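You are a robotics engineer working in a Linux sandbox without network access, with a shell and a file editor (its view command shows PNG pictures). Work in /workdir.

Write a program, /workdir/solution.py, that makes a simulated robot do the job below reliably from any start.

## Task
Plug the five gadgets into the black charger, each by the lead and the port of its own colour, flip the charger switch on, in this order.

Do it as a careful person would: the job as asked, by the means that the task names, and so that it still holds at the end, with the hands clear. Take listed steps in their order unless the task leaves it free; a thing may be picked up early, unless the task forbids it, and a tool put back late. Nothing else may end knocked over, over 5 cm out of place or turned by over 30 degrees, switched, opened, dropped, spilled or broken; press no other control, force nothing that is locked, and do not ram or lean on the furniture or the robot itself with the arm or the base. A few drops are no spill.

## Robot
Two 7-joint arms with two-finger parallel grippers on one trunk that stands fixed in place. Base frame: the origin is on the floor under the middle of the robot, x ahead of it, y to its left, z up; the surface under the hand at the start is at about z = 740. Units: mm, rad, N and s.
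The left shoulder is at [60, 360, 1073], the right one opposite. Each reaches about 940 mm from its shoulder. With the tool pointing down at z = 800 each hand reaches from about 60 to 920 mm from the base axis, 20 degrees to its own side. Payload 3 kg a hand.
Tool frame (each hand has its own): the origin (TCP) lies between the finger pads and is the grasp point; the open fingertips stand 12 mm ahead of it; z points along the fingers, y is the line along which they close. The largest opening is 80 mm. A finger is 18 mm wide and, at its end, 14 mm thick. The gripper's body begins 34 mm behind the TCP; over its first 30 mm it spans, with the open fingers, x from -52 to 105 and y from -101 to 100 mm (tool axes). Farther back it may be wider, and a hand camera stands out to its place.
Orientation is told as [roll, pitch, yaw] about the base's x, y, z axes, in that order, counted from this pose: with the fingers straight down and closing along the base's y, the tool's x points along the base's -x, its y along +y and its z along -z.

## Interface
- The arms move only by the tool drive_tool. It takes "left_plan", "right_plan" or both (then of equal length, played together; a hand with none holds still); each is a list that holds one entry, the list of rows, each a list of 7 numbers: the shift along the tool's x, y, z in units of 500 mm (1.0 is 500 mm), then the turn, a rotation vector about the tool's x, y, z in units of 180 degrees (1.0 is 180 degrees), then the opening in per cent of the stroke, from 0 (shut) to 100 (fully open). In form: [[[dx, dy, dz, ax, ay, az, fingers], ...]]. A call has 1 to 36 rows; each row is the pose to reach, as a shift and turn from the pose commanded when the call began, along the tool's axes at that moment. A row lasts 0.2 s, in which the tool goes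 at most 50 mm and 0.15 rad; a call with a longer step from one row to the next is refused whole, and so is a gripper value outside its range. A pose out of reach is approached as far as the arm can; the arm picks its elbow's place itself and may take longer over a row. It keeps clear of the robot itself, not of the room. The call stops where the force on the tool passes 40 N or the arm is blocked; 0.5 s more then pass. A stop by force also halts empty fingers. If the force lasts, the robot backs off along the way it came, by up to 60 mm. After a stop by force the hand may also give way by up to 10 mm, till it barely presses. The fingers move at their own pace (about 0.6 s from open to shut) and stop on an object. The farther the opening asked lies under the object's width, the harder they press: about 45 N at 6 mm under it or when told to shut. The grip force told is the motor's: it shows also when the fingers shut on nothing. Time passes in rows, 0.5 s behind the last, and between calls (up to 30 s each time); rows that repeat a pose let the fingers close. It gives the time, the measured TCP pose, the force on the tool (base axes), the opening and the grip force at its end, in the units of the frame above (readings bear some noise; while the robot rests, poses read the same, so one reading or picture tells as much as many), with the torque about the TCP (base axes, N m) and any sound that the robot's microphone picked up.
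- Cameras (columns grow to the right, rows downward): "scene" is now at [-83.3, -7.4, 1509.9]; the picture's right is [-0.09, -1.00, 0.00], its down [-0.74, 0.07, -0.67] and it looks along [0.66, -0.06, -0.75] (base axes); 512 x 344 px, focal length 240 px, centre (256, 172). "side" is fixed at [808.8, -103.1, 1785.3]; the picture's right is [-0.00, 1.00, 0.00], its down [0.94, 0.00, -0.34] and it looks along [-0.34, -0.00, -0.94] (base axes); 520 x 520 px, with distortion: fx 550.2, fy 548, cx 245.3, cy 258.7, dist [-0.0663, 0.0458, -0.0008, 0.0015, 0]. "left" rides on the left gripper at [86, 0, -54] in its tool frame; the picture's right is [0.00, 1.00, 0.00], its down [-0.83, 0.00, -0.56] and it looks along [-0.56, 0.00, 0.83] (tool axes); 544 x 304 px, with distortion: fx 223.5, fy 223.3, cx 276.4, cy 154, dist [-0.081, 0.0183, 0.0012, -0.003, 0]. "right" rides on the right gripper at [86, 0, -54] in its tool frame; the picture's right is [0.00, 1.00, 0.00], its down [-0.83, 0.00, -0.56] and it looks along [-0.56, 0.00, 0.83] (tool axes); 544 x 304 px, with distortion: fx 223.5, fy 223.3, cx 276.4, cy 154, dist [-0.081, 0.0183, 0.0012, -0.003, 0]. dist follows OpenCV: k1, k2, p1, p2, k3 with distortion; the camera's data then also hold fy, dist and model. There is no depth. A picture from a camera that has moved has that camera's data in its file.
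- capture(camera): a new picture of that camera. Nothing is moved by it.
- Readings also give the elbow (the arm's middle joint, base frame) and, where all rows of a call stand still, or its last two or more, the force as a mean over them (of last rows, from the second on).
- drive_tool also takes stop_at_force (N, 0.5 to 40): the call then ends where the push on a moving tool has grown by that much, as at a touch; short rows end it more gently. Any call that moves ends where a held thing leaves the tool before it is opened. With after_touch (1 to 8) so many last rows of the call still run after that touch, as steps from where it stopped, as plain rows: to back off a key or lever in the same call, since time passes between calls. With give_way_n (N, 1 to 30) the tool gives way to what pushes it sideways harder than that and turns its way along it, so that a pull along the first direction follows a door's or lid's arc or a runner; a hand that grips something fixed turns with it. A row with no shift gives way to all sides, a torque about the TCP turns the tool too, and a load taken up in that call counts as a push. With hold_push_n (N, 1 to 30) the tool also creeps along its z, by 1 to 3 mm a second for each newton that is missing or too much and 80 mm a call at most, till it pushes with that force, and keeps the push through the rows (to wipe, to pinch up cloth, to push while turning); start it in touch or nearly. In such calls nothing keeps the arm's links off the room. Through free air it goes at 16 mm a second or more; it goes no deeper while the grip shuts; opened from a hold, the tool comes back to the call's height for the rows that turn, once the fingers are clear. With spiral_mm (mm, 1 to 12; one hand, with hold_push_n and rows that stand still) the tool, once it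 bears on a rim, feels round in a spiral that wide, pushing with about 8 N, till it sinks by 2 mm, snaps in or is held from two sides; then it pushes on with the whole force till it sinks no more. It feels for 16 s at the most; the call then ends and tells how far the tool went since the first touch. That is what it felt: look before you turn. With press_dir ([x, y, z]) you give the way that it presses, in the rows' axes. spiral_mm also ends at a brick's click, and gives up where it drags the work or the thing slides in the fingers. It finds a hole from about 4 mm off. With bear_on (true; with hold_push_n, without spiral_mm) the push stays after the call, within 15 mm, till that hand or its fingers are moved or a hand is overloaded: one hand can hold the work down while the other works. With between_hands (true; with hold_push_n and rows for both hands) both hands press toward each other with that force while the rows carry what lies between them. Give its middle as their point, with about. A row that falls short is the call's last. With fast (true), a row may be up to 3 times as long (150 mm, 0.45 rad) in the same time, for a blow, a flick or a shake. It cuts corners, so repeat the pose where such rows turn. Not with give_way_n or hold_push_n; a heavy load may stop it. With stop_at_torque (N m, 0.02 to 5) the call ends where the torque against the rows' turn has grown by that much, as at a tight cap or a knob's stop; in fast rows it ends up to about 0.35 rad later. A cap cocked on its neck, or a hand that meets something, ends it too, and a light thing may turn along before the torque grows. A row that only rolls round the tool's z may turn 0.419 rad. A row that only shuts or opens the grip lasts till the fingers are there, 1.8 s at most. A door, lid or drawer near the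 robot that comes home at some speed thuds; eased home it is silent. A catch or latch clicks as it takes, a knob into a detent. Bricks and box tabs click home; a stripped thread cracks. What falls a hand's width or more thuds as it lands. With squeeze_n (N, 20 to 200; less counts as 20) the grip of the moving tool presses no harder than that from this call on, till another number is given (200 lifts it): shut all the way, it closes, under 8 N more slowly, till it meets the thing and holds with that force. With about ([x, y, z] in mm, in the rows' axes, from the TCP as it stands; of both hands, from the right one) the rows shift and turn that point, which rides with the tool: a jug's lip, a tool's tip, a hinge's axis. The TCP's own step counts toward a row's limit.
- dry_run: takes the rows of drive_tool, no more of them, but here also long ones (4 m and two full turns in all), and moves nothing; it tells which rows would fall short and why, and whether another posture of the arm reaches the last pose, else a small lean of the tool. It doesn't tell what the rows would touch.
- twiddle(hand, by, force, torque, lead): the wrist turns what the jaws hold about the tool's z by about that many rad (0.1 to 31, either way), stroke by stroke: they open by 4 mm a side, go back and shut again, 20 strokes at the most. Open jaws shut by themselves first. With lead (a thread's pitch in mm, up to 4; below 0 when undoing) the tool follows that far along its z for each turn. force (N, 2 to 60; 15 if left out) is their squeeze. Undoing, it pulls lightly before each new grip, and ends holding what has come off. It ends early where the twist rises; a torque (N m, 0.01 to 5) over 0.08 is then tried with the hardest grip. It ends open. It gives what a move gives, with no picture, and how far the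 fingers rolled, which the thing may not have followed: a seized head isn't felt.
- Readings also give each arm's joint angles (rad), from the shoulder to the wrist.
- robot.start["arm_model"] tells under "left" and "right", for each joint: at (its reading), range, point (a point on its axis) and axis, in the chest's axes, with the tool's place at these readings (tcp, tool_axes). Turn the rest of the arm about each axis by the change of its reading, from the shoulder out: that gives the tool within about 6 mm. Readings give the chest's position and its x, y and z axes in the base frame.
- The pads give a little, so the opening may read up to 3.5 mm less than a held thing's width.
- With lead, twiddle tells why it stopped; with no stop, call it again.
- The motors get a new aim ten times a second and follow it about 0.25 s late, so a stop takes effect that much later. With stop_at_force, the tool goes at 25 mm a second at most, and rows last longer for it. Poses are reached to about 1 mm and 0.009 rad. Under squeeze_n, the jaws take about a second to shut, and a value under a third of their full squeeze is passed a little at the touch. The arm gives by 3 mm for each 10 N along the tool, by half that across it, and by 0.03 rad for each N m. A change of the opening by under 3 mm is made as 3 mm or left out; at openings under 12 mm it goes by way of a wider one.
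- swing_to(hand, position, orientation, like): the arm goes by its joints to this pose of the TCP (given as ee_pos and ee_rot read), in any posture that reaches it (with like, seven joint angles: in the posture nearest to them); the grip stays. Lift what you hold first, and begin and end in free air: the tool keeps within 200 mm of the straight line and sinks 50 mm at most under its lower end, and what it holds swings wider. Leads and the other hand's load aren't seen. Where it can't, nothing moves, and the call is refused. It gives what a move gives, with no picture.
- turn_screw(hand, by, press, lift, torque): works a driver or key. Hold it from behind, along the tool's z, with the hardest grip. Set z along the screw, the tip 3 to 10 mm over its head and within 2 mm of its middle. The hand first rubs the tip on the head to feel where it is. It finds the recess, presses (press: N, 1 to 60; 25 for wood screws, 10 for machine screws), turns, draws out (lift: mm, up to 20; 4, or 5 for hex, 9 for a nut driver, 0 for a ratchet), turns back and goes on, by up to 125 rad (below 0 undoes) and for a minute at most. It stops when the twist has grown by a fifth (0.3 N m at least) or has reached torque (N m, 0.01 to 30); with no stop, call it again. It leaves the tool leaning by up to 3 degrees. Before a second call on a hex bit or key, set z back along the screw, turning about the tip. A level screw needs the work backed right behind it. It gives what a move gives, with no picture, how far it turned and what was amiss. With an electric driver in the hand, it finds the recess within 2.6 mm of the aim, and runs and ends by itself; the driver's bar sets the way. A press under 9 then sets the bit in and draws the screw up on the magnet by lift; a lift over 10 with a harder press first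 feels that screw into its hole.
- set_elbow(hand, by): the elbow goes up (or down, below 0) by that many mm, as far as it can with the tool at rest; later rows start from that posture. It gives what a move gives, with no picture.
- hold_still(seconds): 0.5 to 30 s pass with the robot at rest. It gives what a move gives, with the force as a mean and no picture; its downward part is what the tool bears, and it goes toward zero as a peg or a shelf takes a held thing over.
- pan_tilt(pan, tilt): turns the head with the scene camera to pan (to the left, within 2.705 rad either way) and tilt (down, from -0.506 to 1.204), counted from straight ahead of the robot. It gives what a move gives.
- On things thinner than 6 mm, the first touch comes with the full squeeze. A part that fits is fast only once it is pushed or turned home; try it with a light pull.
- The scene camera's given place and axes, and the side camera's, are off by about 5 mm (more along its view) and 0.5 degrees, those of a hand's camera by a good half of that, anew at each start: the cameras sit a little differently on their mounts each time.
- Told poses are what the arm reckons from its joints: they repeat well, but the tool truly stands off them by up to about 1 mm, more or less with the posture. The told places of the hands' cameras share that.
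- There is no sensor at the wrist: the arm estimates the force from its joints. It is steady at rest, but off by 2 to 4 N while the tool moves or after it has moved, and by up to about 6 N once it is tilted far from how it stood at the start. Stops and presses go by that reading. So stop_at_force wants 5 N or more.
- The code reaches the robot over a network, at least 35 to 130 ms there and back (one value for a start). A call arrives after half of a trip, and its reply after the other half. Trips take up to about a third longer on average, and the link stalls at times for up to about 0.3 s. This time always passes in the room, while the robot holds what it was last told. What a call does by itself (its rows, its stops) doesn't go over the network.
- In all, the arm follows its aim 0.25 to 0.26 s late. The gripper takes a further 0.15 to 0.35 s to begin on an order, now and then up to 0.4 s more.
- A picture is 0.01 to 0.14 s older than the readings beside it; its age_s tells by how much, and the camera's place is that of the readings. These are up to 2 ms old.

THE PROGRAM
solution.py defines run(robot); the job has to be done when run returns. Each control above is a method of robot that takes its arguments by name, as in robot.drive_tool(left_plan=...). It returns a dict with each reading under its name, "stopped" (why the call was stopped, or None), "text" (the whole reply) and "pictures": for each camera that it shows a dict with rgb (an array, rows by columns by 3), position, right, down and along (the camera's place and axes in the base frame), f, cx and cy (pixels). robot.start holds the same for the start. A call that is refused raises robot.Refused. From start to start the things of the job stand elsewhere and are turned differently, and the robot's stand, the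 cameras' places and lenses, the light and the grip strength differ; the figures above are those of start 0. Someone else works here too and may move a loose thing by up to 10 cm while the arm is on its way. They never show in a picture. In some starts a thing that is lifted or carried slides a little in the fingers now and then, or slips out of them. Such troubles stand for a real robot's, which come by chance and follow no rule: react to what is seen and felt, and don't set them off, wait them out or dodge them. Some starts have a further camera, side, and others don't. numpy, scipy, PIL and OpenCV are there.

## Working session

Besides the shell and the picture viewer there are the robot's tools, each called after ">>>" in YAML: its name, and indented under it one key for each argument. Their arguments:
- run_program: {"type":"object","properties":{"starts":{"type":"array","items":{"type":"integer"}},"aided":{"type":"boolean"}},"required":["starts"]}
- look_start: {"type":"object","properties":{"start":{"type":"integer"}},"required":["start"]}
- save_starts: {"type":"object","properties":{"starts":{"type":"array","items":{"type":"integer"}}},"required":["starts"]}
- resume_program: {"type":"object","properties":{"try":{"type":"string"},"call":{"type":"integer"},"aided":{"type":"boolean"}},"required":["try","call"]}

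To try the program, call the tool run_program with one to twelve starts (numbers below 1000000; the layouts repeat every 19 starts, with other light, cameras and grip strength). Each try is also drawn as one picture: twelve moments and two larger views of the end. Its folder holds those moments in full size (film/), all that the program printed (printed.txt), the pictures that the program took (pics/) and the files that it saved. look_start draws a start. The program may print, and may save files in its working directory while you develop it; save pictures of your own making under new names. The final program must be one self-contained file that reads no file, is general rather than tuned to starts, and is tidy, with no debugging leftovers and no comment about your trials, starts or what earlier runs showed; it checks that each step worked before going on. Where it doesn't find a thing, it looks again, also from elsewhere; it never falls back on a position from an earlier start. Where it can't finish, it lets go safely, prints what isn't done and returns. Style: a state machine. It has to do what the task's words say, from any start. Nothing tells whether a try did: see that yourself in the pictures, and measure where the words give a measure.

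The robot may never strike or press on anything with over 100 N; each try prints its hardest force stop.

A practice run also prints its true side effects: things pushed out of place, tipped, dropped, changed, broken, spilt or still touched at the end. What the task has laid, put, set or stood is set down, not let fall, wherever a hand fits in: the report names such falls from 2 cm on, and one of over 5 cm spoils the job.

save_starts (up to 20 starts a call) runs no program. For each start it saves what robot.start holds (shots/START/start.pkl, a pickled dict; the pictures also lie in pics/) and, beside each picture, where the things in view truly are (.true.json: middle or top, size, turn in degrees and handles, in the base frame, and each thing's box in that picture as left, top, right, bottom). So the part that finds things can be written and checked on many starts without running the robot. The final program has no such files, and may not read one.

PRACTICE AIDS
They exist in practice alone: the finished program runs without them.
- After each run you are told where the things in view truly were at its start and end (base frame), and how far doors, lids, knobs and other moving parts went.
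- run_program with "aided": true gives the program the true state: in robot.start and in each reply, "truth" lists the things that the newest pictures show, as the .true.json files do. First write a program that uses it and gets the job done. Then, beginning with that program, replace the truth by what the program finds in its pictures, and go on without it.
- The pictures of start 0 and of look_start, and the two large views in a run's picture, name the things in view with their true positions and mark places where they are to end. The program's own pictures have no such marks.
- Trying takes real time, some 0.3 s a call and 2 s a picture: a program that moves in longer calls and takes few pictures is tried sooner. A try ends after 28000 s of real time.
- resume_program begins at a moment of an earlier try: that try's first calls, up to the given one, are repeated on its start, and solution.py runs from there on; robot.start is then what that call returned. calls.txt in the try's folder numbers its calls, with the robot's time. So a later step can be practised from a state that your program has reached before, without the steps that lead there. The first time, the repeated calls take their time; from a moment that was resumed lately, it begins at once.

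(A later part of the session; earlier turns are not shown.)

```bash
cd /workdir && cat src/i_job.py
```

```text
# --------------------------------------------------------------------------- the job

class Trouble(Exception):
    """A step didn't work; the hand lets go and the room is looked at anew."""


class Job:
    """The state machine. Each state does its step, checks it, and returns the next state."""
    MAX_STEPS, MAX_SETBACKS = 300, 22

    def __init__(self, robot):
        self.robot, self.room = robot, Room()
        self.arms = [Arm(robot, hand) for hand in HANDS]
        self.plan = Planner(self.room, self.arms)
        self.setbacks, self.times_laid = Counter(), Counter()
        self.subject = None
        self.resting_height = None
        self.switched_on = False

    def run(self):
        state = self.survey
        for _ in range(self.MAX_STEPS):
            try:
                state = state()
            except (Trouble, self.robot.Refused) as trouble:
                state = self.setback(self.subject, trouble, self.recover)
            if state is None or sum(self.setbacks.values()) > self.MAX_SETBACKS:
                break
        self.finish()

    def setback(self, subject, what, state):
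        print(what)
        self.setbacks[subject] += 1
        return state

    # ---- moving about

    def move(self, *poses, **options):
        if not self.arm.move(*poses, **options):
            raise Trouble(f"The {self.arm.hand} hand was stopped on its way.")

    def go(self, *goals, opening=None, step=45.0):
        """Take the working arm on a free path to the first of the poses that it can reach. The
        tool only leans out beyond the line of the forearm with the elbow aside, for then the
        wrist can turn over."""
        arm = self.arm
        if not goals:
            raise Trouble("There is no room for the hand.")
        if arm.bend(goals[0]) < 6 and arm.elbow_aside < 130:
            arm.raise_elbow(-60)
        for by in (0, -80, 300):
            if by:
                arm.raise_elbow(by)
            for goal in goals:
                for path in self.plan.routes(arm, goal, arm.opening if opening is None else opening):
                    if arm.reaches(*path):
                        self.move(*path, opening=opening, step=step, rest=1)
                        return arm.reckon()
        raise Trouble(f"The {arm.hand} hand has no free path.")

    def look_from(self, *poses, **options):
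        self.go(*poses, **options)
        return self.arm.look()

    def park(self):
        """Take the working arm up and out to its side, in the plain posture."""
        arm = self.arm
        pose = Pose(590, arm.side * 500, 1080)
        if np.linalg.norm(arm.aim.position - pose.position) > 10:
            high = [replace(arm.aim, x=arm.aim.x - back).at_least(1070) for back in (0, 70, 140)]
            self.go(pose, *high, opening=80)
        if np.linalg.norm(arm.aim.position - pose.position) > 10 or arm.contorted:
            arm.swing_to(pose)

    def work_with(self, arm):
        if arm is not self.arm:
            self.park()
            self.arm = arm

    def let_go(self):
        """Set down whatever the hand holds, open it and draw it back."""
        arm = self.arm
        if self.resting_height is not None and arm.width > 0.5:
            arm.move(replace(arm.aim, z=self.resting_height), step=4, stop_at_force=10)
        self.resting_height = None
        if arm.opening == 0:
            arm.grip(PLUG_OPENING if arm.width < 20 else 80)
        arm.move(arm.aim.moved(-45 * arm.aim.rotation[:, 2]), step=15)

    # ---- states: finding things

    def survey(self):
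        """Find the charger and the gadgets, each time from somewhat different places."""
        room, views, self.subject = self.room, [], "survey"
        shift = min(self.setbacks["survey"], 1) * 50 * heading(137 * self.setbacks["survey"])
        for arm in (self.arm, *self.arms):
            self.arm = arm
            self.park()
        for arm in self.arms:
            self.work_with(arm)
            poses = (Pose(560, arm.side * 380, 1010), Pose(700, arm.side * 260, 1030, 0, -15),
                     Pose(560, arm.side * 250, 1030, 0, -35), Pose(580, arm.side * 30, 1010))
            own = [self.look_from(pose.moved(shift * [0.4, 1, 0]), pose, opening=80) for pose in poses]
            if not (arm.camera.mount.any() or calibrate(own)):
                return self.setback("survey", "The fingers don't show clearly.", self.survey)
            views += own[1:]
        room.charger = room.charger or find_charger(views, room.table)
        if room.charger is None:
            return self.setback("survey", "The charger isn't found.", self.survey)
        if missing := room.find_gadgets(views):
            return self.setback("survey", f"Gadgets not found: {', '.join(missing)}.", self.survey)
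        for view in views:
            room.read_rings(view)
        return self.arrange

    def recover(self):
        self.let_go()
        return self.survey

    def sight_gadget(self, colour):
        """Look at a gadget from close by."""
        view = self.look_from(*self.plan.gadget_sights(self.arm, colour), opening=80)
        if self.room.fit_gadget([view], colour, self.room.gadgets[colour]) < 0.4:
            raise Trouble(f"The {colour} gadget isn't where it was.")

    # ---- states: backing the gadgets

    def unbacked(self):
        """The gadgets that don't stand in their slots. One with its plug in only has to keep out
        of the way."""
        room, slots = self.room, self.plan.slots()

        def in_place(colour):
            gap, v, turn = room.stance(colour)
            if Port(colour, False) in room.plugged:
                return gap < 15 and abs(turn) < 10 or self.setbacks[colour, "arrange"]
            return room.is_backed(colour) and abs(v - slots[colour]) < 8

        return [colour for colour in COLOURS if not in_place(colour)]

    def arrange(self):
        """Choose the next gadget to back against the batten, and the way to do it."""
        room, plan, slots = self.room, self.plan, self.plan.slots()
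        todo = [(colour, arm) for colour in self.unbacked()
                for arm in plan.nearer_first(room.gadgets[colour].origin)]
        if not todo:
            return self.choose
        pushes = [(self.setbacks[colour, "push"], push[1] > 0,
                   arm is not plan.nearer_first(room.gadgets[colour].origin)[0],
                   arm is not self.arm, push[1] - room.stance(colour)[0], colour, arm)
                  for colour, arm in todo if self.setbacks[colour, "push"] % 3 < 2
                  and (push := plan.push(arm, colour, slots[colour]))]
        if pushes:
            return partial(self.push, *min(pushes, key=lambda push: push[:5])[5:])
        for colour, arm in sorted(todo, key=lambda job: (room.stance(job[0])[0] < -8,
                                                         -abs(plan.drift(job[0])[0] - slots[job[0]]))):
            if any(plan.carry(arm, colour, goal) for goal in plan.stages(colour, slots[colour])):
                return partial(self.carry, colour, arm)
        colour = todo[0][0]
        return self.setback((colour, "arrange"), f"The {colour} gadget can't be brought to the batten.",
                            self.survey)

    def push(self, colour, arm):
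        """Push a gadget back with the fingertips, which also turns it square."""
        room, self.subject = self.room, (colour, "push")
        self.work_with(arm)
        self.sight_gadget(colour)
        push = self.plan.push(arm, colour, self.plan.slots()[colour])
        if push is None or colour not in self.unbacked():
            return self.arrange
        (above, start, *path), left = push
        forward, gap = heading(path[-1].yaw), room.stance(colour)[0]
        self.go(above, opening=PUSH_OPENING)
        self.move(start, step=15)
        arm.move(*path, step=4, stop_at_force=12)
        felt = (not left and (arm.measured.position - path[-1].position) @ forward > -9
                and arm.press(path[-1], forward, lead=3.5, limit=10) < 10)
        here = arm.measured
        room.gadgets[colour] = Frame(here.x, here.y, room.table, here.yaw).shifted(PUSH_TIP)
        self.move(arm.aim.moved(-15 * forward), arm.aim.moved(40 * UP - 35 * forward), step=15)
        self.sight_gadget(colour)
        if felt and room.stance(colour)[0] < 9 and abs(room.stance(colour)[2]) < 5:
            room.backed[colour] = room.gadgets[colour]
        elif room.stance(colour)[0] > gap - 6:
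            return self.setback(self.subject, f"The {colour} gadget didn't slide.", self.arrange)
        return self.arrange

    def carry(self, colour, arm):
        """Lift a gadget a little and set it down in or nearer to its slot. If it meets anything,
        put it back."""
        plan, self.subject = self.plan, (colour, "carry")
        self.work_with(arm)
        self.sight_gadget(colour)
        goal, poses = next(((goal, poses) for goal in plan.stages(colour, plan.slots()[colour])
                            if (poses := plan.carry(arm, colour, goal))), (None, None))
        if poses is None:
            return self.arrange
        above, grip, *path, end = poses
        self.go(above, opening=80)
        self.move(grip, step=5, stop_at_force=10)
        arm.grip(0)
        if abs(arm.width - GADGETS[colour].hold_width) > 8:
            raise Trouble(f"The fingers didn't get the {colour} gadget.")
        self.resting_height = grip.z
        self.move(path[0], step=8)
        if not (arm.move(*path[1:], step=8, stop_at_force=12) and self.set_down(end)):
            if arm.width < 2:
                raise Trouble(f"The {colour} gadget slipped from the fingers.")
            way = path[:1] + between(path, 8, 3)
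            done = np.argmin([np.linalg.norm(pose.position - arm.aim.position) for pose in way])
            self.move(*way[done::-1], step=8)
            self.set_down(grip)
            self.setback(self.subject, f"The {colour} gadget met something on its way.", None)
        self.room.gadgets[colour] = replace(plan.held(colour, arm.aim, goal.yaw - end.yaw),
                                            z=self.room.table)
        self.resting_height = None
        arm.grip(80)
        self.move(arm.aim.moved(45 * UP), step=15)
        self.setbacks[colour, "push"] += -self.setbacks[colour, "push"] % 3
        self.sight_gadget(colour)
        return self.arrange

    def set_down(self, pose):
        """Lower what the hand holds till it touches. False if that is well above the table."""
        self.arm.move(pose.moved(-2 * UP), step=3, stop_at_force=9)
        return self.arm.measured.z < pose.z + 18

    # ---- states: plugging in

    def next_port(self, colour):
        return next((port for port in PORTS
                     if port.colour == colour and port not in self.room.plugged), None)

    def overview(self, again):
        """Pictures of the leads and the gadgets; when looking again, also from elsewhere."""
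        face, side, height = self.room.charger.x, self.arm.side, self.room.table + 290
        poses = [Pose(face - 125, side * y, height, 0, -22) for y in (250, -30)]
        if again:
            shift = 40 * heading(137 * sum(self.setbacks.values()))
            poses = [pose.moved(shift) for pose in (
                Pose(490, side * -90, height, 0, -35), Pose(face - 80, side * 40, height - 30, 0, -8),
                Pose(490, side * 220, height, 0, -35))]
        return [self.look_from(pose, pose.moved([-50, 40 * side, 0]), opening=80) for pose in poses]

    def choose(self):
        """Look over the table and choose the next plug. A lead is finished before the next is
        begun, and those near the gadgets go first."""
        room, plan, self.subject = self.room, self.plan, "leads"
        ports = [port for port in map(self.next_port, COLOURS) if port]
        if not ports:
            return self.inspect
        views = self.overview(again=False)
        if not all(room.still_there(views, colour) for colour in COLOURS
                   if room.in_sight(views, colour)):
            return self.setback("gadgets", "A gadget isn't where it was.", self.survey)
        if self.unbacked():
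            return self.arrange
        ports = [port for port in ports if room.anchors(port.colour)] or ports
        plugs = {port: room.loose_plugs(views, port.colour) for port in ports}
        if not any(plugs.values()) or any(self.setbacks[port.colour] % 2 for port in ports):
            views += self.overview(again=True)
            plugs = {port: room.loose_plugs(views, port.colour) for port in ports}
        room.chart = Chart(room.table)
        room.chart_leads(views)
        options = []
        for port in ports:
            for plug in plugs[port]:
                cost = (40 * self.setbacks[port.colour] - room.charger.to_local(plug.origin)[0]
                        + 45 * (not plan.lies_free(plug)))
                for arm in plan.nearer_first(plug.origin):
                    cost_of_arm = 90 * self.setbacks[port, arm] + 20 * (arm is not self.arm)
                    if plan.firm_grasp(arm, plug, port):
                        options.append((cost + cost_of_arm, port, plug, arm))
                    elif any(plan.can_take(arm, grasp, plug) for grasp in ANY_GRASPS):
                        options.append((cost + cost_of_arm + 60, port, plug, arm))
                options.append((cost + 1000, port, plug, None))
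        if not options:
            port = min(ports, key=lambda port: self.setbacks[port.colour])
            return self.setback(port.colour, f"No {port.colour} plug shows.",
                                partial(self.tow, port, None))
        _, port, plug, arm = min(options, key=lambda option: option[0])
        if arm is None or self.setbacks[port.colour] % 3 == 2:
            return self.setback(port.colour, f"A {port.colour} plug is hard to get at.",
                                partial(self.tow, port, plug))
        return partial(self.pick, port, plug, arm)

    def sight_table(self, frame):
        """Look at a place on the table from close by."""
        view = self.look_from(*self.plan.plug_sights(self.arm, frame), opening=PLUG_OPENING)
        self.room.chart_leads([view])
        return view

    def pinch(self, grasp, frame):
        """Feel for the table and shut the fingers just over it. Returns how much higher than
        expected they came down; if that is on something thick, they stay open."""
        arm = self.arm
        self.go(grasp.pose(frame).moved(50 * UP))
        pose = arm.wound(grasp.pose(frame))
        floor = pose.z - grasp.lift
        self.move(replace(pose, z=floor + 15), step=15)
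        arm.move(replace(pose, z=floor - 2.5), step=1.5, rest=2, stop_at_force=10)
        high = arm.measured.z - floor
        if high < 7.5:
            self.resting_height = floor + (high + 0.7 if high > 2.5 else high + grasp.lift)
            arm.move(replace(pose, z=self.resting_height), step=5)
            arm.grip(0)
        return high

    def tow(self, port, plug):
        """Draw a plug that doesn't show, or that the fingers can't get at, into the open by its
        cord."""
        plan, colour = self.plan, port.colour
        self.subject = colour
        end = plug.origin if plug else plan.hiding_place(colour, self.setbacks[colour])
        pinch = end is not None and plan.cord_pinch(plan.nearer_first(end), colour, end)
        if not pinch:
            return self.choose
        self.work_with(pinch[0])
        self.sight_table(pinch[2])
        arm, grasp, spot = plan.cord_pinch([self.arm], colour, end) or pinch
        goal = plan.towing_goal(arm, grasp, spot, end, port)
        if goal is None:
            return self.choose
        if self.pinch(grasp, spot) < 7.5 and arm.width > 0.5:
            shift = goal.origin - spot.origin
            self.move(arm.aim.moved(12 * UP), step=6)
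            arm.move(arm.aim.moved(shift), step=5, stop_at_force=10)
        self.let_go()
        return self.choose

    def pick(self, port, plug, arm):
        """Take up a plug: for its port if it lies free and this hand gets there, else to lay it
        down where that is so."""
        plan, colour, self.subject = self.plan, port.colour, (port, arm)
        self.work_with(arm)
        found = self.room.plugs_in(self.sight_table(plug), colour, plug.origin, 60)
        if not found:
            return self.setback(colour, f"The {colour} plug isn't where it was.", self.choose)
        plug = min((frame for _, frame in found), key=plug.distance)
        firm = plan.lies_free(plug) and plan.firm_grasp(arm, plug, port)
        grasps = itertools.chain([firm] if firm else [], plan.loose_grasps(arm, plug))
        grasp = next((grasp for grasp in itertools.islice(grasps, 8)
                      if arm.reaches(arm.wound(grasp.pose(plug)))), None)
        if grasp is None:
            return self.setback(colour, f"The fingers have no room at the {colour} plug.",
                                partial(self.tow, port, plug))
        high = self.pinch(grasp, plug)
        if not 8 < arm.width < 13:
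            self.let_go()
            return self.setback(colour, f"The fingers didn't get the {colour} plug alone.",
                                partial(self.tow, port, plug))
        self.move(arm.aim.moved(45 * UP), step=15)
        if grasp is firm and high < 2 and 10 < arm.width < 12:
            return partial(self.insert, port, grasp)
        return partial(self.lay, port, plug, grasp)

    def lay(self, port, plug, grasp):
        """Lay the held plug on a clear place, with its lead trailing behind it."""
        arm, plan = self.arm, self.plan
        place = plan.resting_place(arm, grasp, plug, port)
        if place is None:
            self.let_go()
            return self.setback(port.colour, f"There is no place to lay the {port.colour} plug.",
                                partial(self.tow, port, plug))
        self.go(grasp.pose(place.shifted(-LAYING_RUN)).moved(35 * UP), step=25)
        self.move(arm.wound(grasp.pose(place)).moved(12 * UP), step=15)
        self.let_go()
        self.times_laid[port] += 1
        if self.times_laid[port] % 3 == 0:
            return self.setback(port.colour, f"The {port.colour} plug won't lie free.",
                                partial(self.tow, port, place))
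        taker = min(plan.nearer_first(self.room.frame(port).origin), key=lambda taker: (
            not plan.firm_grasp(taker, place, port), self.setbacks[port, taker]))
        return partial(self.pick, port, place, taker)

    def sight_port(self, port, lean):
        """The frame of a port, from its ring as the hand with the plug sees it, or None."""
        room, frame, views = self.room, self.room.frame(port), []
        places = SOCKETS - room.socket(port.colour) if port.on_charger else [0]
        for point in PORT_SIGHTS:
            views.append(self.look_from(Pose.at(frame.to_base(point), frame.yaw, lean), step=25))
            if not port.on_charger and len(views) == 1:
                seen = room.fit_gadget(views, port.colour, frame) > 0.3
                if not (seen and room.is_backed(port.colour)):
                    return None
                frame = replace(room.frame(port), yaw=room.charger.yaw)
            if fit := fit_rings(views, frame, places, port.on_charger, (2, 3, 1, 0.01)):
                return fit
        return None

    def push_home(self, line):
        """Push the held plug ever harder along a line. True once it meets a hard stop in the port."""
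        arm, forward, depth = self.arm, heading(line.yaw), -np.inf
        for lead in (3.5, 6, 8.5, 10, 11.5):
            before, depth = depth, arm.press(line, forward, lead, limit=7)
            push = -arm.force @ forward
            stopped = lead > 6 and depth > -3 and (depth < before + 0.3
                                                   or depth > before + 3 and push > 26)
            if stopped or push > 31 or depth >= 7 or lead >= 6 and depth < -7:
                break
        arm.move(line.moved((depth + 0.5) * forward), step=2)
        return stopped

    def insert(self, port, grasp):
        """Put the held plug into its port, push it home, and see that it stays there."""
        arm, room = self.arm, self.room
        frame = self.sight_port(port, grasp.lean)
        if frame is None:
            self.go(grasp.pose(room.frame(port).shifted(-150)).moved(45 * UP), step=25)
            raise Trouble(f"The ring of {port} isn't where it was.")
        forward, side = heading(frame.yaw), heading(frame.yaw + 90)
        home = arm.wound(grasp.pose(seat_in(frame)))
        for left, up in ((0, 0), (0, 2.5), (0, -2.5), (2.5, 0), (-2.5, 0)):
            line = home.moved(left * side + up * UP)
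            self.move(line.moved(-(PIN + 6) * forward), step=10, rest=1)
            arm.reckon()
            self.move(line.moved(-(PIN + 1) * forward), step=2)
            if self.push_home(line):
                break
        else:
            self.move(home.moved(-40 * forward), home.moved(-70 * forward + 20 * UP), step=10)
            return self.setback(port.colour, f"The plug doesn't go into {port}.",
                                partial(self.lay, port, room.frame(port).shifted(-100), grasp))
        self.resting_height = None
        room.plugged.add(port)
        self.let_go()
        self.check_port(port)
        return self.choose

    def check_port(self, port):
        """See whether a plug is in its port, from a second place if need be."""
        frame = self.room.frame(port)
        for v in (25, -25):
            poses = [Pose.at(frame.to_base([u, v, z]), frame.yaw, lean)
                     for u, z, lean in ((-50, 130, 0), (-60, 190, 0), (-80, 130, 15), (-90, 250, 0))]
            view = self.look_from(*self.plan.fitting(self.arm, poses, PLUG_OPENING), opening=PLUG_OPENING)
            if self.room.shows_plug([view], port):
                return True
        self.room.plugged.discard(port)
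        return self.setback(port.colour, f"There is no plug in {port}.", False)

    def inspect(self):
        """See that every plug is still in before the switch is touched."""
        self.subject = "ports"
        for port in sorted(PORTS, key=lambda port: -self.arm.side * self.room.frame(port).y):
            self.work_with(self.plan.nearer_first(self.room.frame(port).origin)[0])
            self.check_port(port)
        return self.switch if len(self.room.plugged) == len(PORTS) else self.choose

    def switch(self):
        arm, pose = self.plan.switch_press()
        self.work_with(arm)
        sights = [Pose.at(self.room.charger.to_base(p), 0, l) for p, l in (((-60, -40, 130), 10), ((0, -50, 230), -10))]
        for s in sights: self.look_from(s, opening=80)
        self.go(pose.moved(30 * UP), opening=0)
        pose = arm.wound(pose)
        self.move(pose.moved(4 * UP), step=8)
        arm.press(pose, -UP, 3, 8)
        arm.press(pose, -UP, 6, 8)
        self.move(pose.moved(30 * UP), step=10)
        for s in sights: self.look_from(s, opening=80)
        self.switched_on = True
        return None

    def finish(self):
        """Let go, take the hands away and tell what isn't done."""
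        try:
            if self.resting_height is not None:
                self.let_go()
            self.park()
        except (Trouble, self.robot.Refused) as trouble:
            print(trouble)
        undone = [f"{port} has no plug in it" for port in PORTS if port not in self.room.plugged]
        undone += ["the charger isn't switched on"] * (not self.switched_on)
        print("Not done: " + "; ".join(undone) + "." if undone else "All is plugged in and on.")


def run(robot):
    Job(robot).run()
```

```bash
cd /workdir && cat src/h_plan.py
```

```text
# --------------------------------------------------------------------------- planning

PLUG_OPENING, PUSH_OPENING = 24.0, 36.0
PUSH_LEAN, PUSH_HEIGHT = 40.0, 38.0
PUSH_TIP = 12 * np.sin(np.radians(PUSH_LEAN)) + 9 * np.cos(np.radians(PUSH_LEAN))
LAYING_RUN, CORD = 80.0, 4.0
PORT_SIGHTS = ((-70, 0, 130), (-50, 0, 66), (-60, 22, 95), (-60, -22, 95), (-95, 0, 80))


@dataclass(frozen=True)
class Grasp:
    """How the hand stands to a plug: its angles, and how far along the plug and above the
    table the fingertips are."""
    lean: float
    roll: float = 0.0
    turn: float = 0.0
    along: float = -5.0
    lift: float = 1.0

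    @cached_property
    def tips(self):
        half = PLUG_OPENING / 2 + 14
        return box(-9, 9, -half, half, 12, 12) @ Pose(0, 0, 0, self.turn, self.lean,
                                                      self.roll).rotation.T

    def ground(self, near):
        """Points beside the plug, from this far off its middle out to the fingers' backs."""
        across = np.arange(near, PLUG_OPENING / 2 + 15, 1.5)
        return grid(self.along + np.arange(-10, 11, 2), np.r_[-across, across], [3]).reshape(-1, 3)

    def pose(self, plug):
        u, v, _ = self.tips.mean(axis=0)
        return Pose.at(plug.to_base([self.along - u, -v, self.lift - self.tips[:, 2].min()]),
                       plug.yaw + self.turn, self.lean, self.roll)


FIRM_GRASPS = [Grasp(24), Grasp(28, along=-8), Grasp(17)]
ANY_GRASPS = [Grasp(lean, roll, turn, along) for roll in (0, 10, -10, 20, -20)
              for turn in (0, 180) for lean in (15, 0) for along in (-3, 4, -10)]
CORD_GRASPS = [Grasp(lean, 0, turn, 0, 0.3) for lean in (0, 15) for turn in (0, 180)]


class Planner:
    """Finds moves that the arms can make without touching what they shouldn't."""

    def __init__(self, room, arms):
        self.room, self.arms = room, arms

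    def nearer_first(self, point):
        return sorted(self.arms, key=lambda arm: -arm.side * point[1])

    def fits(self, arm, poses, opening, margin, **options):
        return (max(map(arm.strain, poses)) < 0.994
                and self.room.hand_clearance(arm, poses, opening, **options) >= margin)

    def fitting(self, arm, poses, opening, margin=12):
        return [pose for pose in poses if self.fits(arm, [pose], opening, margin)]

    def routes(self, arm, goal, opening):
        """Free paths to a pose, the shortest first."""
        room, ends = self.room, [arm.aim, arm.wound(goal)]
        margin = min([11] + [room.hand_clearance(arm, [pose], opening) for pose in ends]) - 1
        front = room.charger.x if room.charger else np.inf
        paths = {}
        for height, back in itertools.product((0, 130, 200, 290), (-np.inf, 110, 170)):
            limit = front - back if back > 0 else np.inf
            paths[tuple(replace(pose.at_least(room.table + height), x=min(pose.x, limit))
                        for pose in ends)] = None
        for path in sorted(([ends[0], *middle, ends[1]] for middle in paths),
                           key=lambda path: len(between(path, 10, 90))):
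            if room.hand_clearance(arm, path, opening) >= margin:
                yield path[1:]

    def drift(self, colour):
        """The v at which a push brings a gadget to the batten, and how far it can be steered."""
        gap, v, turn = self.room.stance(colour)
        return v + max(gap, 0) * np.tan(np.radians(turn / 2)), 0.15 * gap + 4 if gap > -8 else -1

    def slots(self):
        """For each gadget the v at which it is to be backed: all in a row beside the charger, as
        near as can be to where a push brings them, with more room for those that are carried."""
        room, slots = self.room, {}
        for side in (1, -1):
            row = sorted((colour for colour in COLOURS if side * GADGETS[colour].side > 0),
                         key=lambda colour: GADGETS[colour].lead)
            natural, play = np.transpose([self.drift(colour) for colour in row])
            halves = np.array([GADGETS[colour].width / 2 + 2 for colour in row])
            packed = CHARGER[2][3] + 2 * np.cumsum(halves) - halves
            spare = BATTEN[3] - 28 - packed[-1]
            weights = np.array([5.0 if room.is_backed(colour) else 1.0 for colour in row])
            weights[(play < 0) | (side * natural < packed - play)] = 0.05
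            gaps, _ = nnls(np.tri(len(row)) * weights[:, None],
                           np.clip(side * natural - packed, 0, spare) * weights)
            gaps = np.append(gaps, spare - gaps.sum())
            for k, colour in enumerate(row):
                if abs(packed[k] + gaps[:k + 1].sum() - side * natural[k]) > max(play[k], 0):
                    margin = min(28, (gaps[k] + gaps[k + 1]) / 2)
                    gaps[k:k + 2] += np.clip(0, margin - gaps[k], gaps[k + 1] - margin) * np.array([1, -1])
                slots[colour] = side * (packed[k] + gaps[:k + 1].sum())
        return slots

    def gadget_sights(self, arm, colour):
        frame = self.room.gadgets[colour]
        return self.fitting(arm, [
            Pose.at(Frame.at(frame.origin, yaw).to_base(point), yaw, lean)
            for yaw in (frame.yaw, 0) for point, lean in (
                ((-85, 0, 150), 0), ((-70, 0, 200), -5), ((-60, 0, 260), -15), ((-150, 0, 260), 0))], 80)

    def stages(self, colour, v):
        """Where a gadget may be set down: before its slot or, on the way, behind the batten."""
        room = self.room
        gaps = [8, 20] + [BATTEN[0] - BATTEN[1] - GADGETS[colour].depth - 5] * int(
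            room.stance(colour)[0] < -8)
        frames = [room.slot(colour, v, gap) for gap in gaps]
        if abs(room.stance(colour)[1] - v) < 4 and abs(room.stance(colour)[2]) < 4:
            return frames[:1] if frames[0].distance(room.gadgets[colour]) > 8 else []
        return frames

    def push(self, arm, colour, v):
        """Poses in which the fingertips push a gadget's face toward its slot, as far as its
        neighbours leave room for the hand, and about how far it then still has to go."""
        room, depth = self.room, GADGETS[colour].depth
        natural, play = self.drift(colour)
        if abs(v - natural) > play:
            return None
        backs = [frame.shifted(depth) for frame in (room.gadgets[colour], room.slot(colour, v))]
        backs = [Pose.at(back.origin, back.yaw) for back in backs]
        frames = [Frame.at(back.position, back.yaw).shifted(-depth)
                  for back in backs[:1] + between(backs, 4, 2)]
        if room.gadget_clearance(colour, frames, without=("batten",)) < -2:
            return None
        poses = [Pose.at(frame.to_base([-PUSH_TIP, 0, PUSH_HEIGHT]), frame.yaw, PUSH_LEAN)
                 for frame in [frames[0].shifted(-12)] + frames]
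        poses.insert(0, poses[0].moved(40 * UP - 20 * heading(poses[0].yaw)))
        clear = list(itertools.takewhile(
            lambda pose: self.fits(arm, [pose], PUSH_OPENING, 2, without=(colour,)), poses))
        return (clear, 4 * (len(poses) - len(clear))) if len(clear) >= min(len(poses), 6) else None

    def carry(self, arm, colour, goal):
        """Poses in which a gadget is approached from above, gripped, carried and set down."""
        gadget, start = GADGETS[colour], self.room.gadgets[colour]
        for hold_yaw, lean, flip in itertools.product(
                gadget.hold_yaws, (0, 12, -12, 24, -24, 28, 34, 40), (0, 180)):
            grip = arm.wound(Pose.at(start.to_base(gadget.hold), start.yaw + hold_yaw + flip, lean))
            turn = goal.yaw - start.yaw + gadget.hold_yaws[0] - hold_yaw
            end = Pose.at(goal.to_base(gadget.hold), grip.yaw + turn, lean)
            if all(self.fits(arm, [pose.moved(45 * UP), pose], 80, 2, without=without)
                   for pose, without in ((grip, ()), (end, (colour,)))):
                if path := self.carrying_path(arm, colour, grip, end, goal):
                    return [grip.moved(45 * UP), grip] + path
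        return None

    def carrying_path(self, arm, colour, grip, end, goal):
        """A path with one corner on which the hand and the gadget in it stay clear: the lowest
        with ample room, or else with the most."""
        def clearance(*poses):
            return self.room.gadget_clearance(colour, [
                self.held(colour, pose, goal.yaw - end.yaw) for pose in between(poses, 8, 5)])

        corners = [end] + [
            replace(grip, x=grip.x + ahead * (end.x - grip.x), y=y + wide,
                    yaw=grip.yaw + turned * (end.yaw - grip.yaw))
            for wide in (0, -20, 20) for ahead, y in ((0, end.y), (1, grip.y), (0.35, end.y))
            for turned in (1, 0.5, 0)]
        options = []
        for lift, corner in itertools.product((16, 56, 70), corners):
            path = [pose.moved(lift * UP) for pose in (grip, corner, end)]
            at_ends = min(clearance(path[0], path[0]), clearance(path[2], path[2]))
            if at_ends > -2 and clearance(path[2], end) > 0:
                room = clearance(*path)
                if room > min(4, at_ends) - 1 and self.fits(arm, path, 80, 3, without=(colour,)):
                    options.append((room, path + [end]))
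                    if room > min(14, at_ends) - 1:
                        break
        return max(options, key=lambda option: option[0])[1] if options else None

    @staticmethod
    def held(colour, pose, turn):
        """The frame of a gadget in the hand, which it is turned from by this much."""
        yaw = pose.yaw + turn
        return Frame.at(pose.position - Frame(0, 0, 0, yaw).to_base(GADGETS[colour].hold), yaw)

    def can_take(self, arm, grasp, plug):
        pose = grasp.pose(plug)
        return self.fits(arm, [pose.moved(50 * UP), pose], PLUG_OPENING, 3)

    def can_insert(self, arm, grasp, port):
        seat = self.room.seat(port)
        home = grasp.pose(seat)
        return self.fits(arm, [grasp.pose(seat.shifted(-25)), home,
                               home.moved(-45 * home.rotation[:, 2])], PLUG_OPENING, 1.5)

    def firm_grasp(self, arm, plug, port):
        """A grasp in which an arm can take a plug and put it in a port, or None."""
        seat = self.room.seat(port)
        for grasp in FIRM_GRASPS:
            turn = arm.wound(grasp.pose(plug)).yaw - arm.wound(grasp.pose(seat)).yaw
            if (abs(turn) < 150 and self.can_insert(arm, grasp, port)
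                    and self.can_take(arm, grasp, plug)):
                return grasp
        return None

    def loose_grasps(self, arm, plug):
        """Grasps in which an arm can move a plug, with no other plug under its fingers; those
        with the least cord there first. The fingers shut above any cord."""
        chart, options = self.room.chart, []
        for grasp in ANY_GRASPS:
            if chart.sample(chart.bulk, plug.to_base(grasp.ground(13))).mean() < 0.03:
                cords = chart.sample(chart.cords, plug.to_base(grasp.ground(10))).mean()
                turn = arm.twist(grasp.pose(plug)) - arm.twist(Pose(0, 0, 0, grasp.turn))
                options.append((200 * cords + abs(grasp.roll) + 0.2 * grasp.turn
                                + 0.5 * max(abs(turn) - 180, 0),
                                replace(grasp, lift=CORD + 0.3) if cords > 0.02 else grasp))
        return (grasp for _, grasp in sorted(options, key=lambda option: option[0])
                if self.can_take(arm, grasp, plug))

    def lies_free(self, plug):
        """Whether no lead lies across a plug or where the fingers have to go."""
        chart = self.room.chart

        def covered(points):
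            return np.sum(chart.sample(chart.cords, plug.to_base(points)) > 0.5) > 2

        return not (covered(FIRM_GRASPS[0].ground(10.5)) or all(
            covered(grid(np.arange(-20, 27, 1.5), (10.5 * side, 12 * side), [3])) for side in (-1, 1)))

    def plug_sights(self, arm, plug):
        yaws = sorted((plug.yaw, plug.yaw + 180, 0), key=lambda yaw: abs(
            arm.twist(Pose(0, 0, 0, yaw))) > 135)
        return self.fitting(arm, [
            Pose.at(plug.origin + ahead * heading(yaw) + height * UP, yaw, lean)
            for ahead, height, lean in ((45, 80, -5), (45, 130, -10), (70, 250, -25))
            for yaw in yaws], PLUG_OPENING, 8)

    def open_places(self, port, point):
        """Places on the table for a port's plug, and a cost for the leads that lie there and for
        the way from a point."""
        room = self.room
        places = room.charger.to_base(
            grid(np.arange(-300, -79, 15), np.arange(-360, 331, 15), [0]).reshape(-1, 3))
        places = places[places[:, 0] > 390]
        return places, (4000 * room.chart.clutter(port.colour, places)
                        + 0.2 * np.linalg.norm(places - point, axis=1)
                        + 0.1 * np.linalg.norm(places - room.frame(port).origin, axis=1))

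    def within_lead(self, colour, frame, spare=20):
        return all(frame.distance(anchor) < GADGETS[colour].lead - spare
                   for anchor in self.room.anchors(colour))

    def resting_place(self, arm, grasp, plug, port):
        """A clear place to lay a plug, from which a hand can put it in its port even if its lead
        turns it somewhat."""
        places, costs = self.open_places(port, plug.origin)
        options = [(cost + 0.3 * abs(wrap(yaw - plug.yaw))
                    + 0.15 * np.linalg.norm(place - LAYING_RUN * heading(yaw) - plug.origin),
                    Frame.at(place, yaw))
                   for place, cost in zip(places, costs) for yaw in (-55, -30, 0, 30, 55)]
        takers = [taker for taker in self.arms
                  if any(self.can_insert(taker, firm, port) for firm in FIRM_GRASPS)]
        for _, place in sorted(options, key=lambda option: option[0]):
            run, turned = place.shifted(-LAYING_RUN), [place.shifted(turn=turn) for turn in (-25, 25)]
            if (run.x > 350 and self.within_lead(port.colour, place)
                    and self.within_lead(port.colour, run)
                    and any(all(taker.strain(FIRM_GRASPS[1].pose(frame)) < 0.97 for frame in turned)
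                            and self.firm_grasp(taker, place, port) for taker in takers)
                    and self.can_take(arm, grasp, place) and self.can_take(arm, grasp, run)):
                return place
        return None

    def hiding_place(self, colour, turn):
        """Where a plug that doesn't show may be: by turns where its lead is nearest to the
        gadgets or the table's edge, and where it is thickest."""
        room, lead = self.room, self.room.chart.leads[colour]
        points = room.chart.points
        if turn % 2:
            score = cv2.blur(room.chart.thick(lead), (7, 7))
        else:
            score = np.maximum(points[..., 0] - room.charger.x + 50, 360 - points[..., 0])
        shown = (cv2.blur(lead, (3, 3)) > 0.4) & ~self.by_anchor(colour, points, 12)
        return points[shown][np.argmax(score[shown])] if shown.any() else None

    def by_anchor(self, colour, points, width):
        """Which points lie where a plugged lead hangs from its port."""
        near = np.zeros(points.shape[:-1], bool)
        for anchor in self.room.anchors(colour):
            u, v, _ = np.moveaxis(anchor.to_local(points), -1, 0)
            near |= (u > -90) & (np.abs(v) < width)
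        return near

    def cord_pinch(self, arms, colour, end):
        """An arm, a grasp, and the frame of a bit of cord near a lead's end that lies alone."""
        chart, options = self.room.chart, []
        points = chart.points[chart.leads[colour] > 0.45][::2]
        points = points[~self.by_anchor(colour, points, 20) & (points[:, 0] > 355)]
        for yaw in range(-90, 90, 15):
            on, beside = (points[:, None] + Frame(0, 0, 0, yaw).to_base(offsets) * [1, 1, 0]
                          for offsets in (grid(np.arange(-12, 13, 3), [0], [0]).reshape(-1, 3),
                                          CORD_GRASPS[0].ground(7)))
            costs = (np.abs(np.linalg.norm(points - end, axis=1) - 55)
                     - 150 * chart.sample(chart.leads[colour], on).mean(axis=1)
                     + 700 * chart.sample(chart.cords + 2 * chart.bulk, beside).mean(axis=1))
            options += [(cost, Frame(*point[:2], self.room.table, yaw))
                        for cost, point in zip(costs, points)]
        for _, spot in sorted(options, key=lambda option: option[0])[:300]:
            for arm, grasp in itertools.product(arms, CORD_GRASPS):
                if abs(arm.twist(grasp.pose(spot))) < 120 and self.can_take(arm, grasp, spot):
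                    return arm, grasp, spot
        return None

    def towing_goal(self, arm, grasp, spot, end, port):
        """Where to take a bit of cord so that the plug trails after it to a clear place."""
        length = max(np.linalg.norm(spot.origin - end), 45)
        places, costs = self.open_places(port, end)
        ways = (places - end) * [1, 1, 0]
        far = np.linalg.norm(ways, axis=1)
        ways /= np.maximum(far, 1)[:, None]
        for k in np.argsort(costs + 40 * ways[:, 0] + 1000 * (far < 60)):
            goal = Frame.at(places[k] + length * ways[k], spot.yaw)
            if (goal.x > 360 and self.within_lead(port.colour, goal, length + 20)
                    and self.can_take(arm, grasp, goal)):
                return goal
        return None

    def switch_press(self):
        """The arm and the pose in which the shut fingers touch only the switch's far end."""
        point, options = self.room.charger.to_base(SWITCH + [10, 0, 2]), []
        for arm, yaw, lean in itertools.product(self.arms, (0, -30, -45, -60, -90, 90),
                                                (-24, -12, 12, 24, 32)):
            pose = Pose(0, 0, 0, yaw, lean)
            tips = box(-9, 9, -14, 14, 12, 12) @ pose.rotation.T
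            tips = tips[tips[:, 2] < tips[:, 2].min() + 1]
            pose = pose.moved(point - tips[tips[:, 0] < tips[:, 0].min() + 1].mean(axis=0))
            if arm.strain(pose) < 0.98:
                room = self.room.hand_clearance(arm, [pose.moved(30 * UP), pose], 0, fingers=False)
                options.append((min(room, 15) - 0.1 * abs(lean) - 20 * arm.strain(pose), arm, pose))
        return max(options, key=lambda option: option[0])[1:]
```

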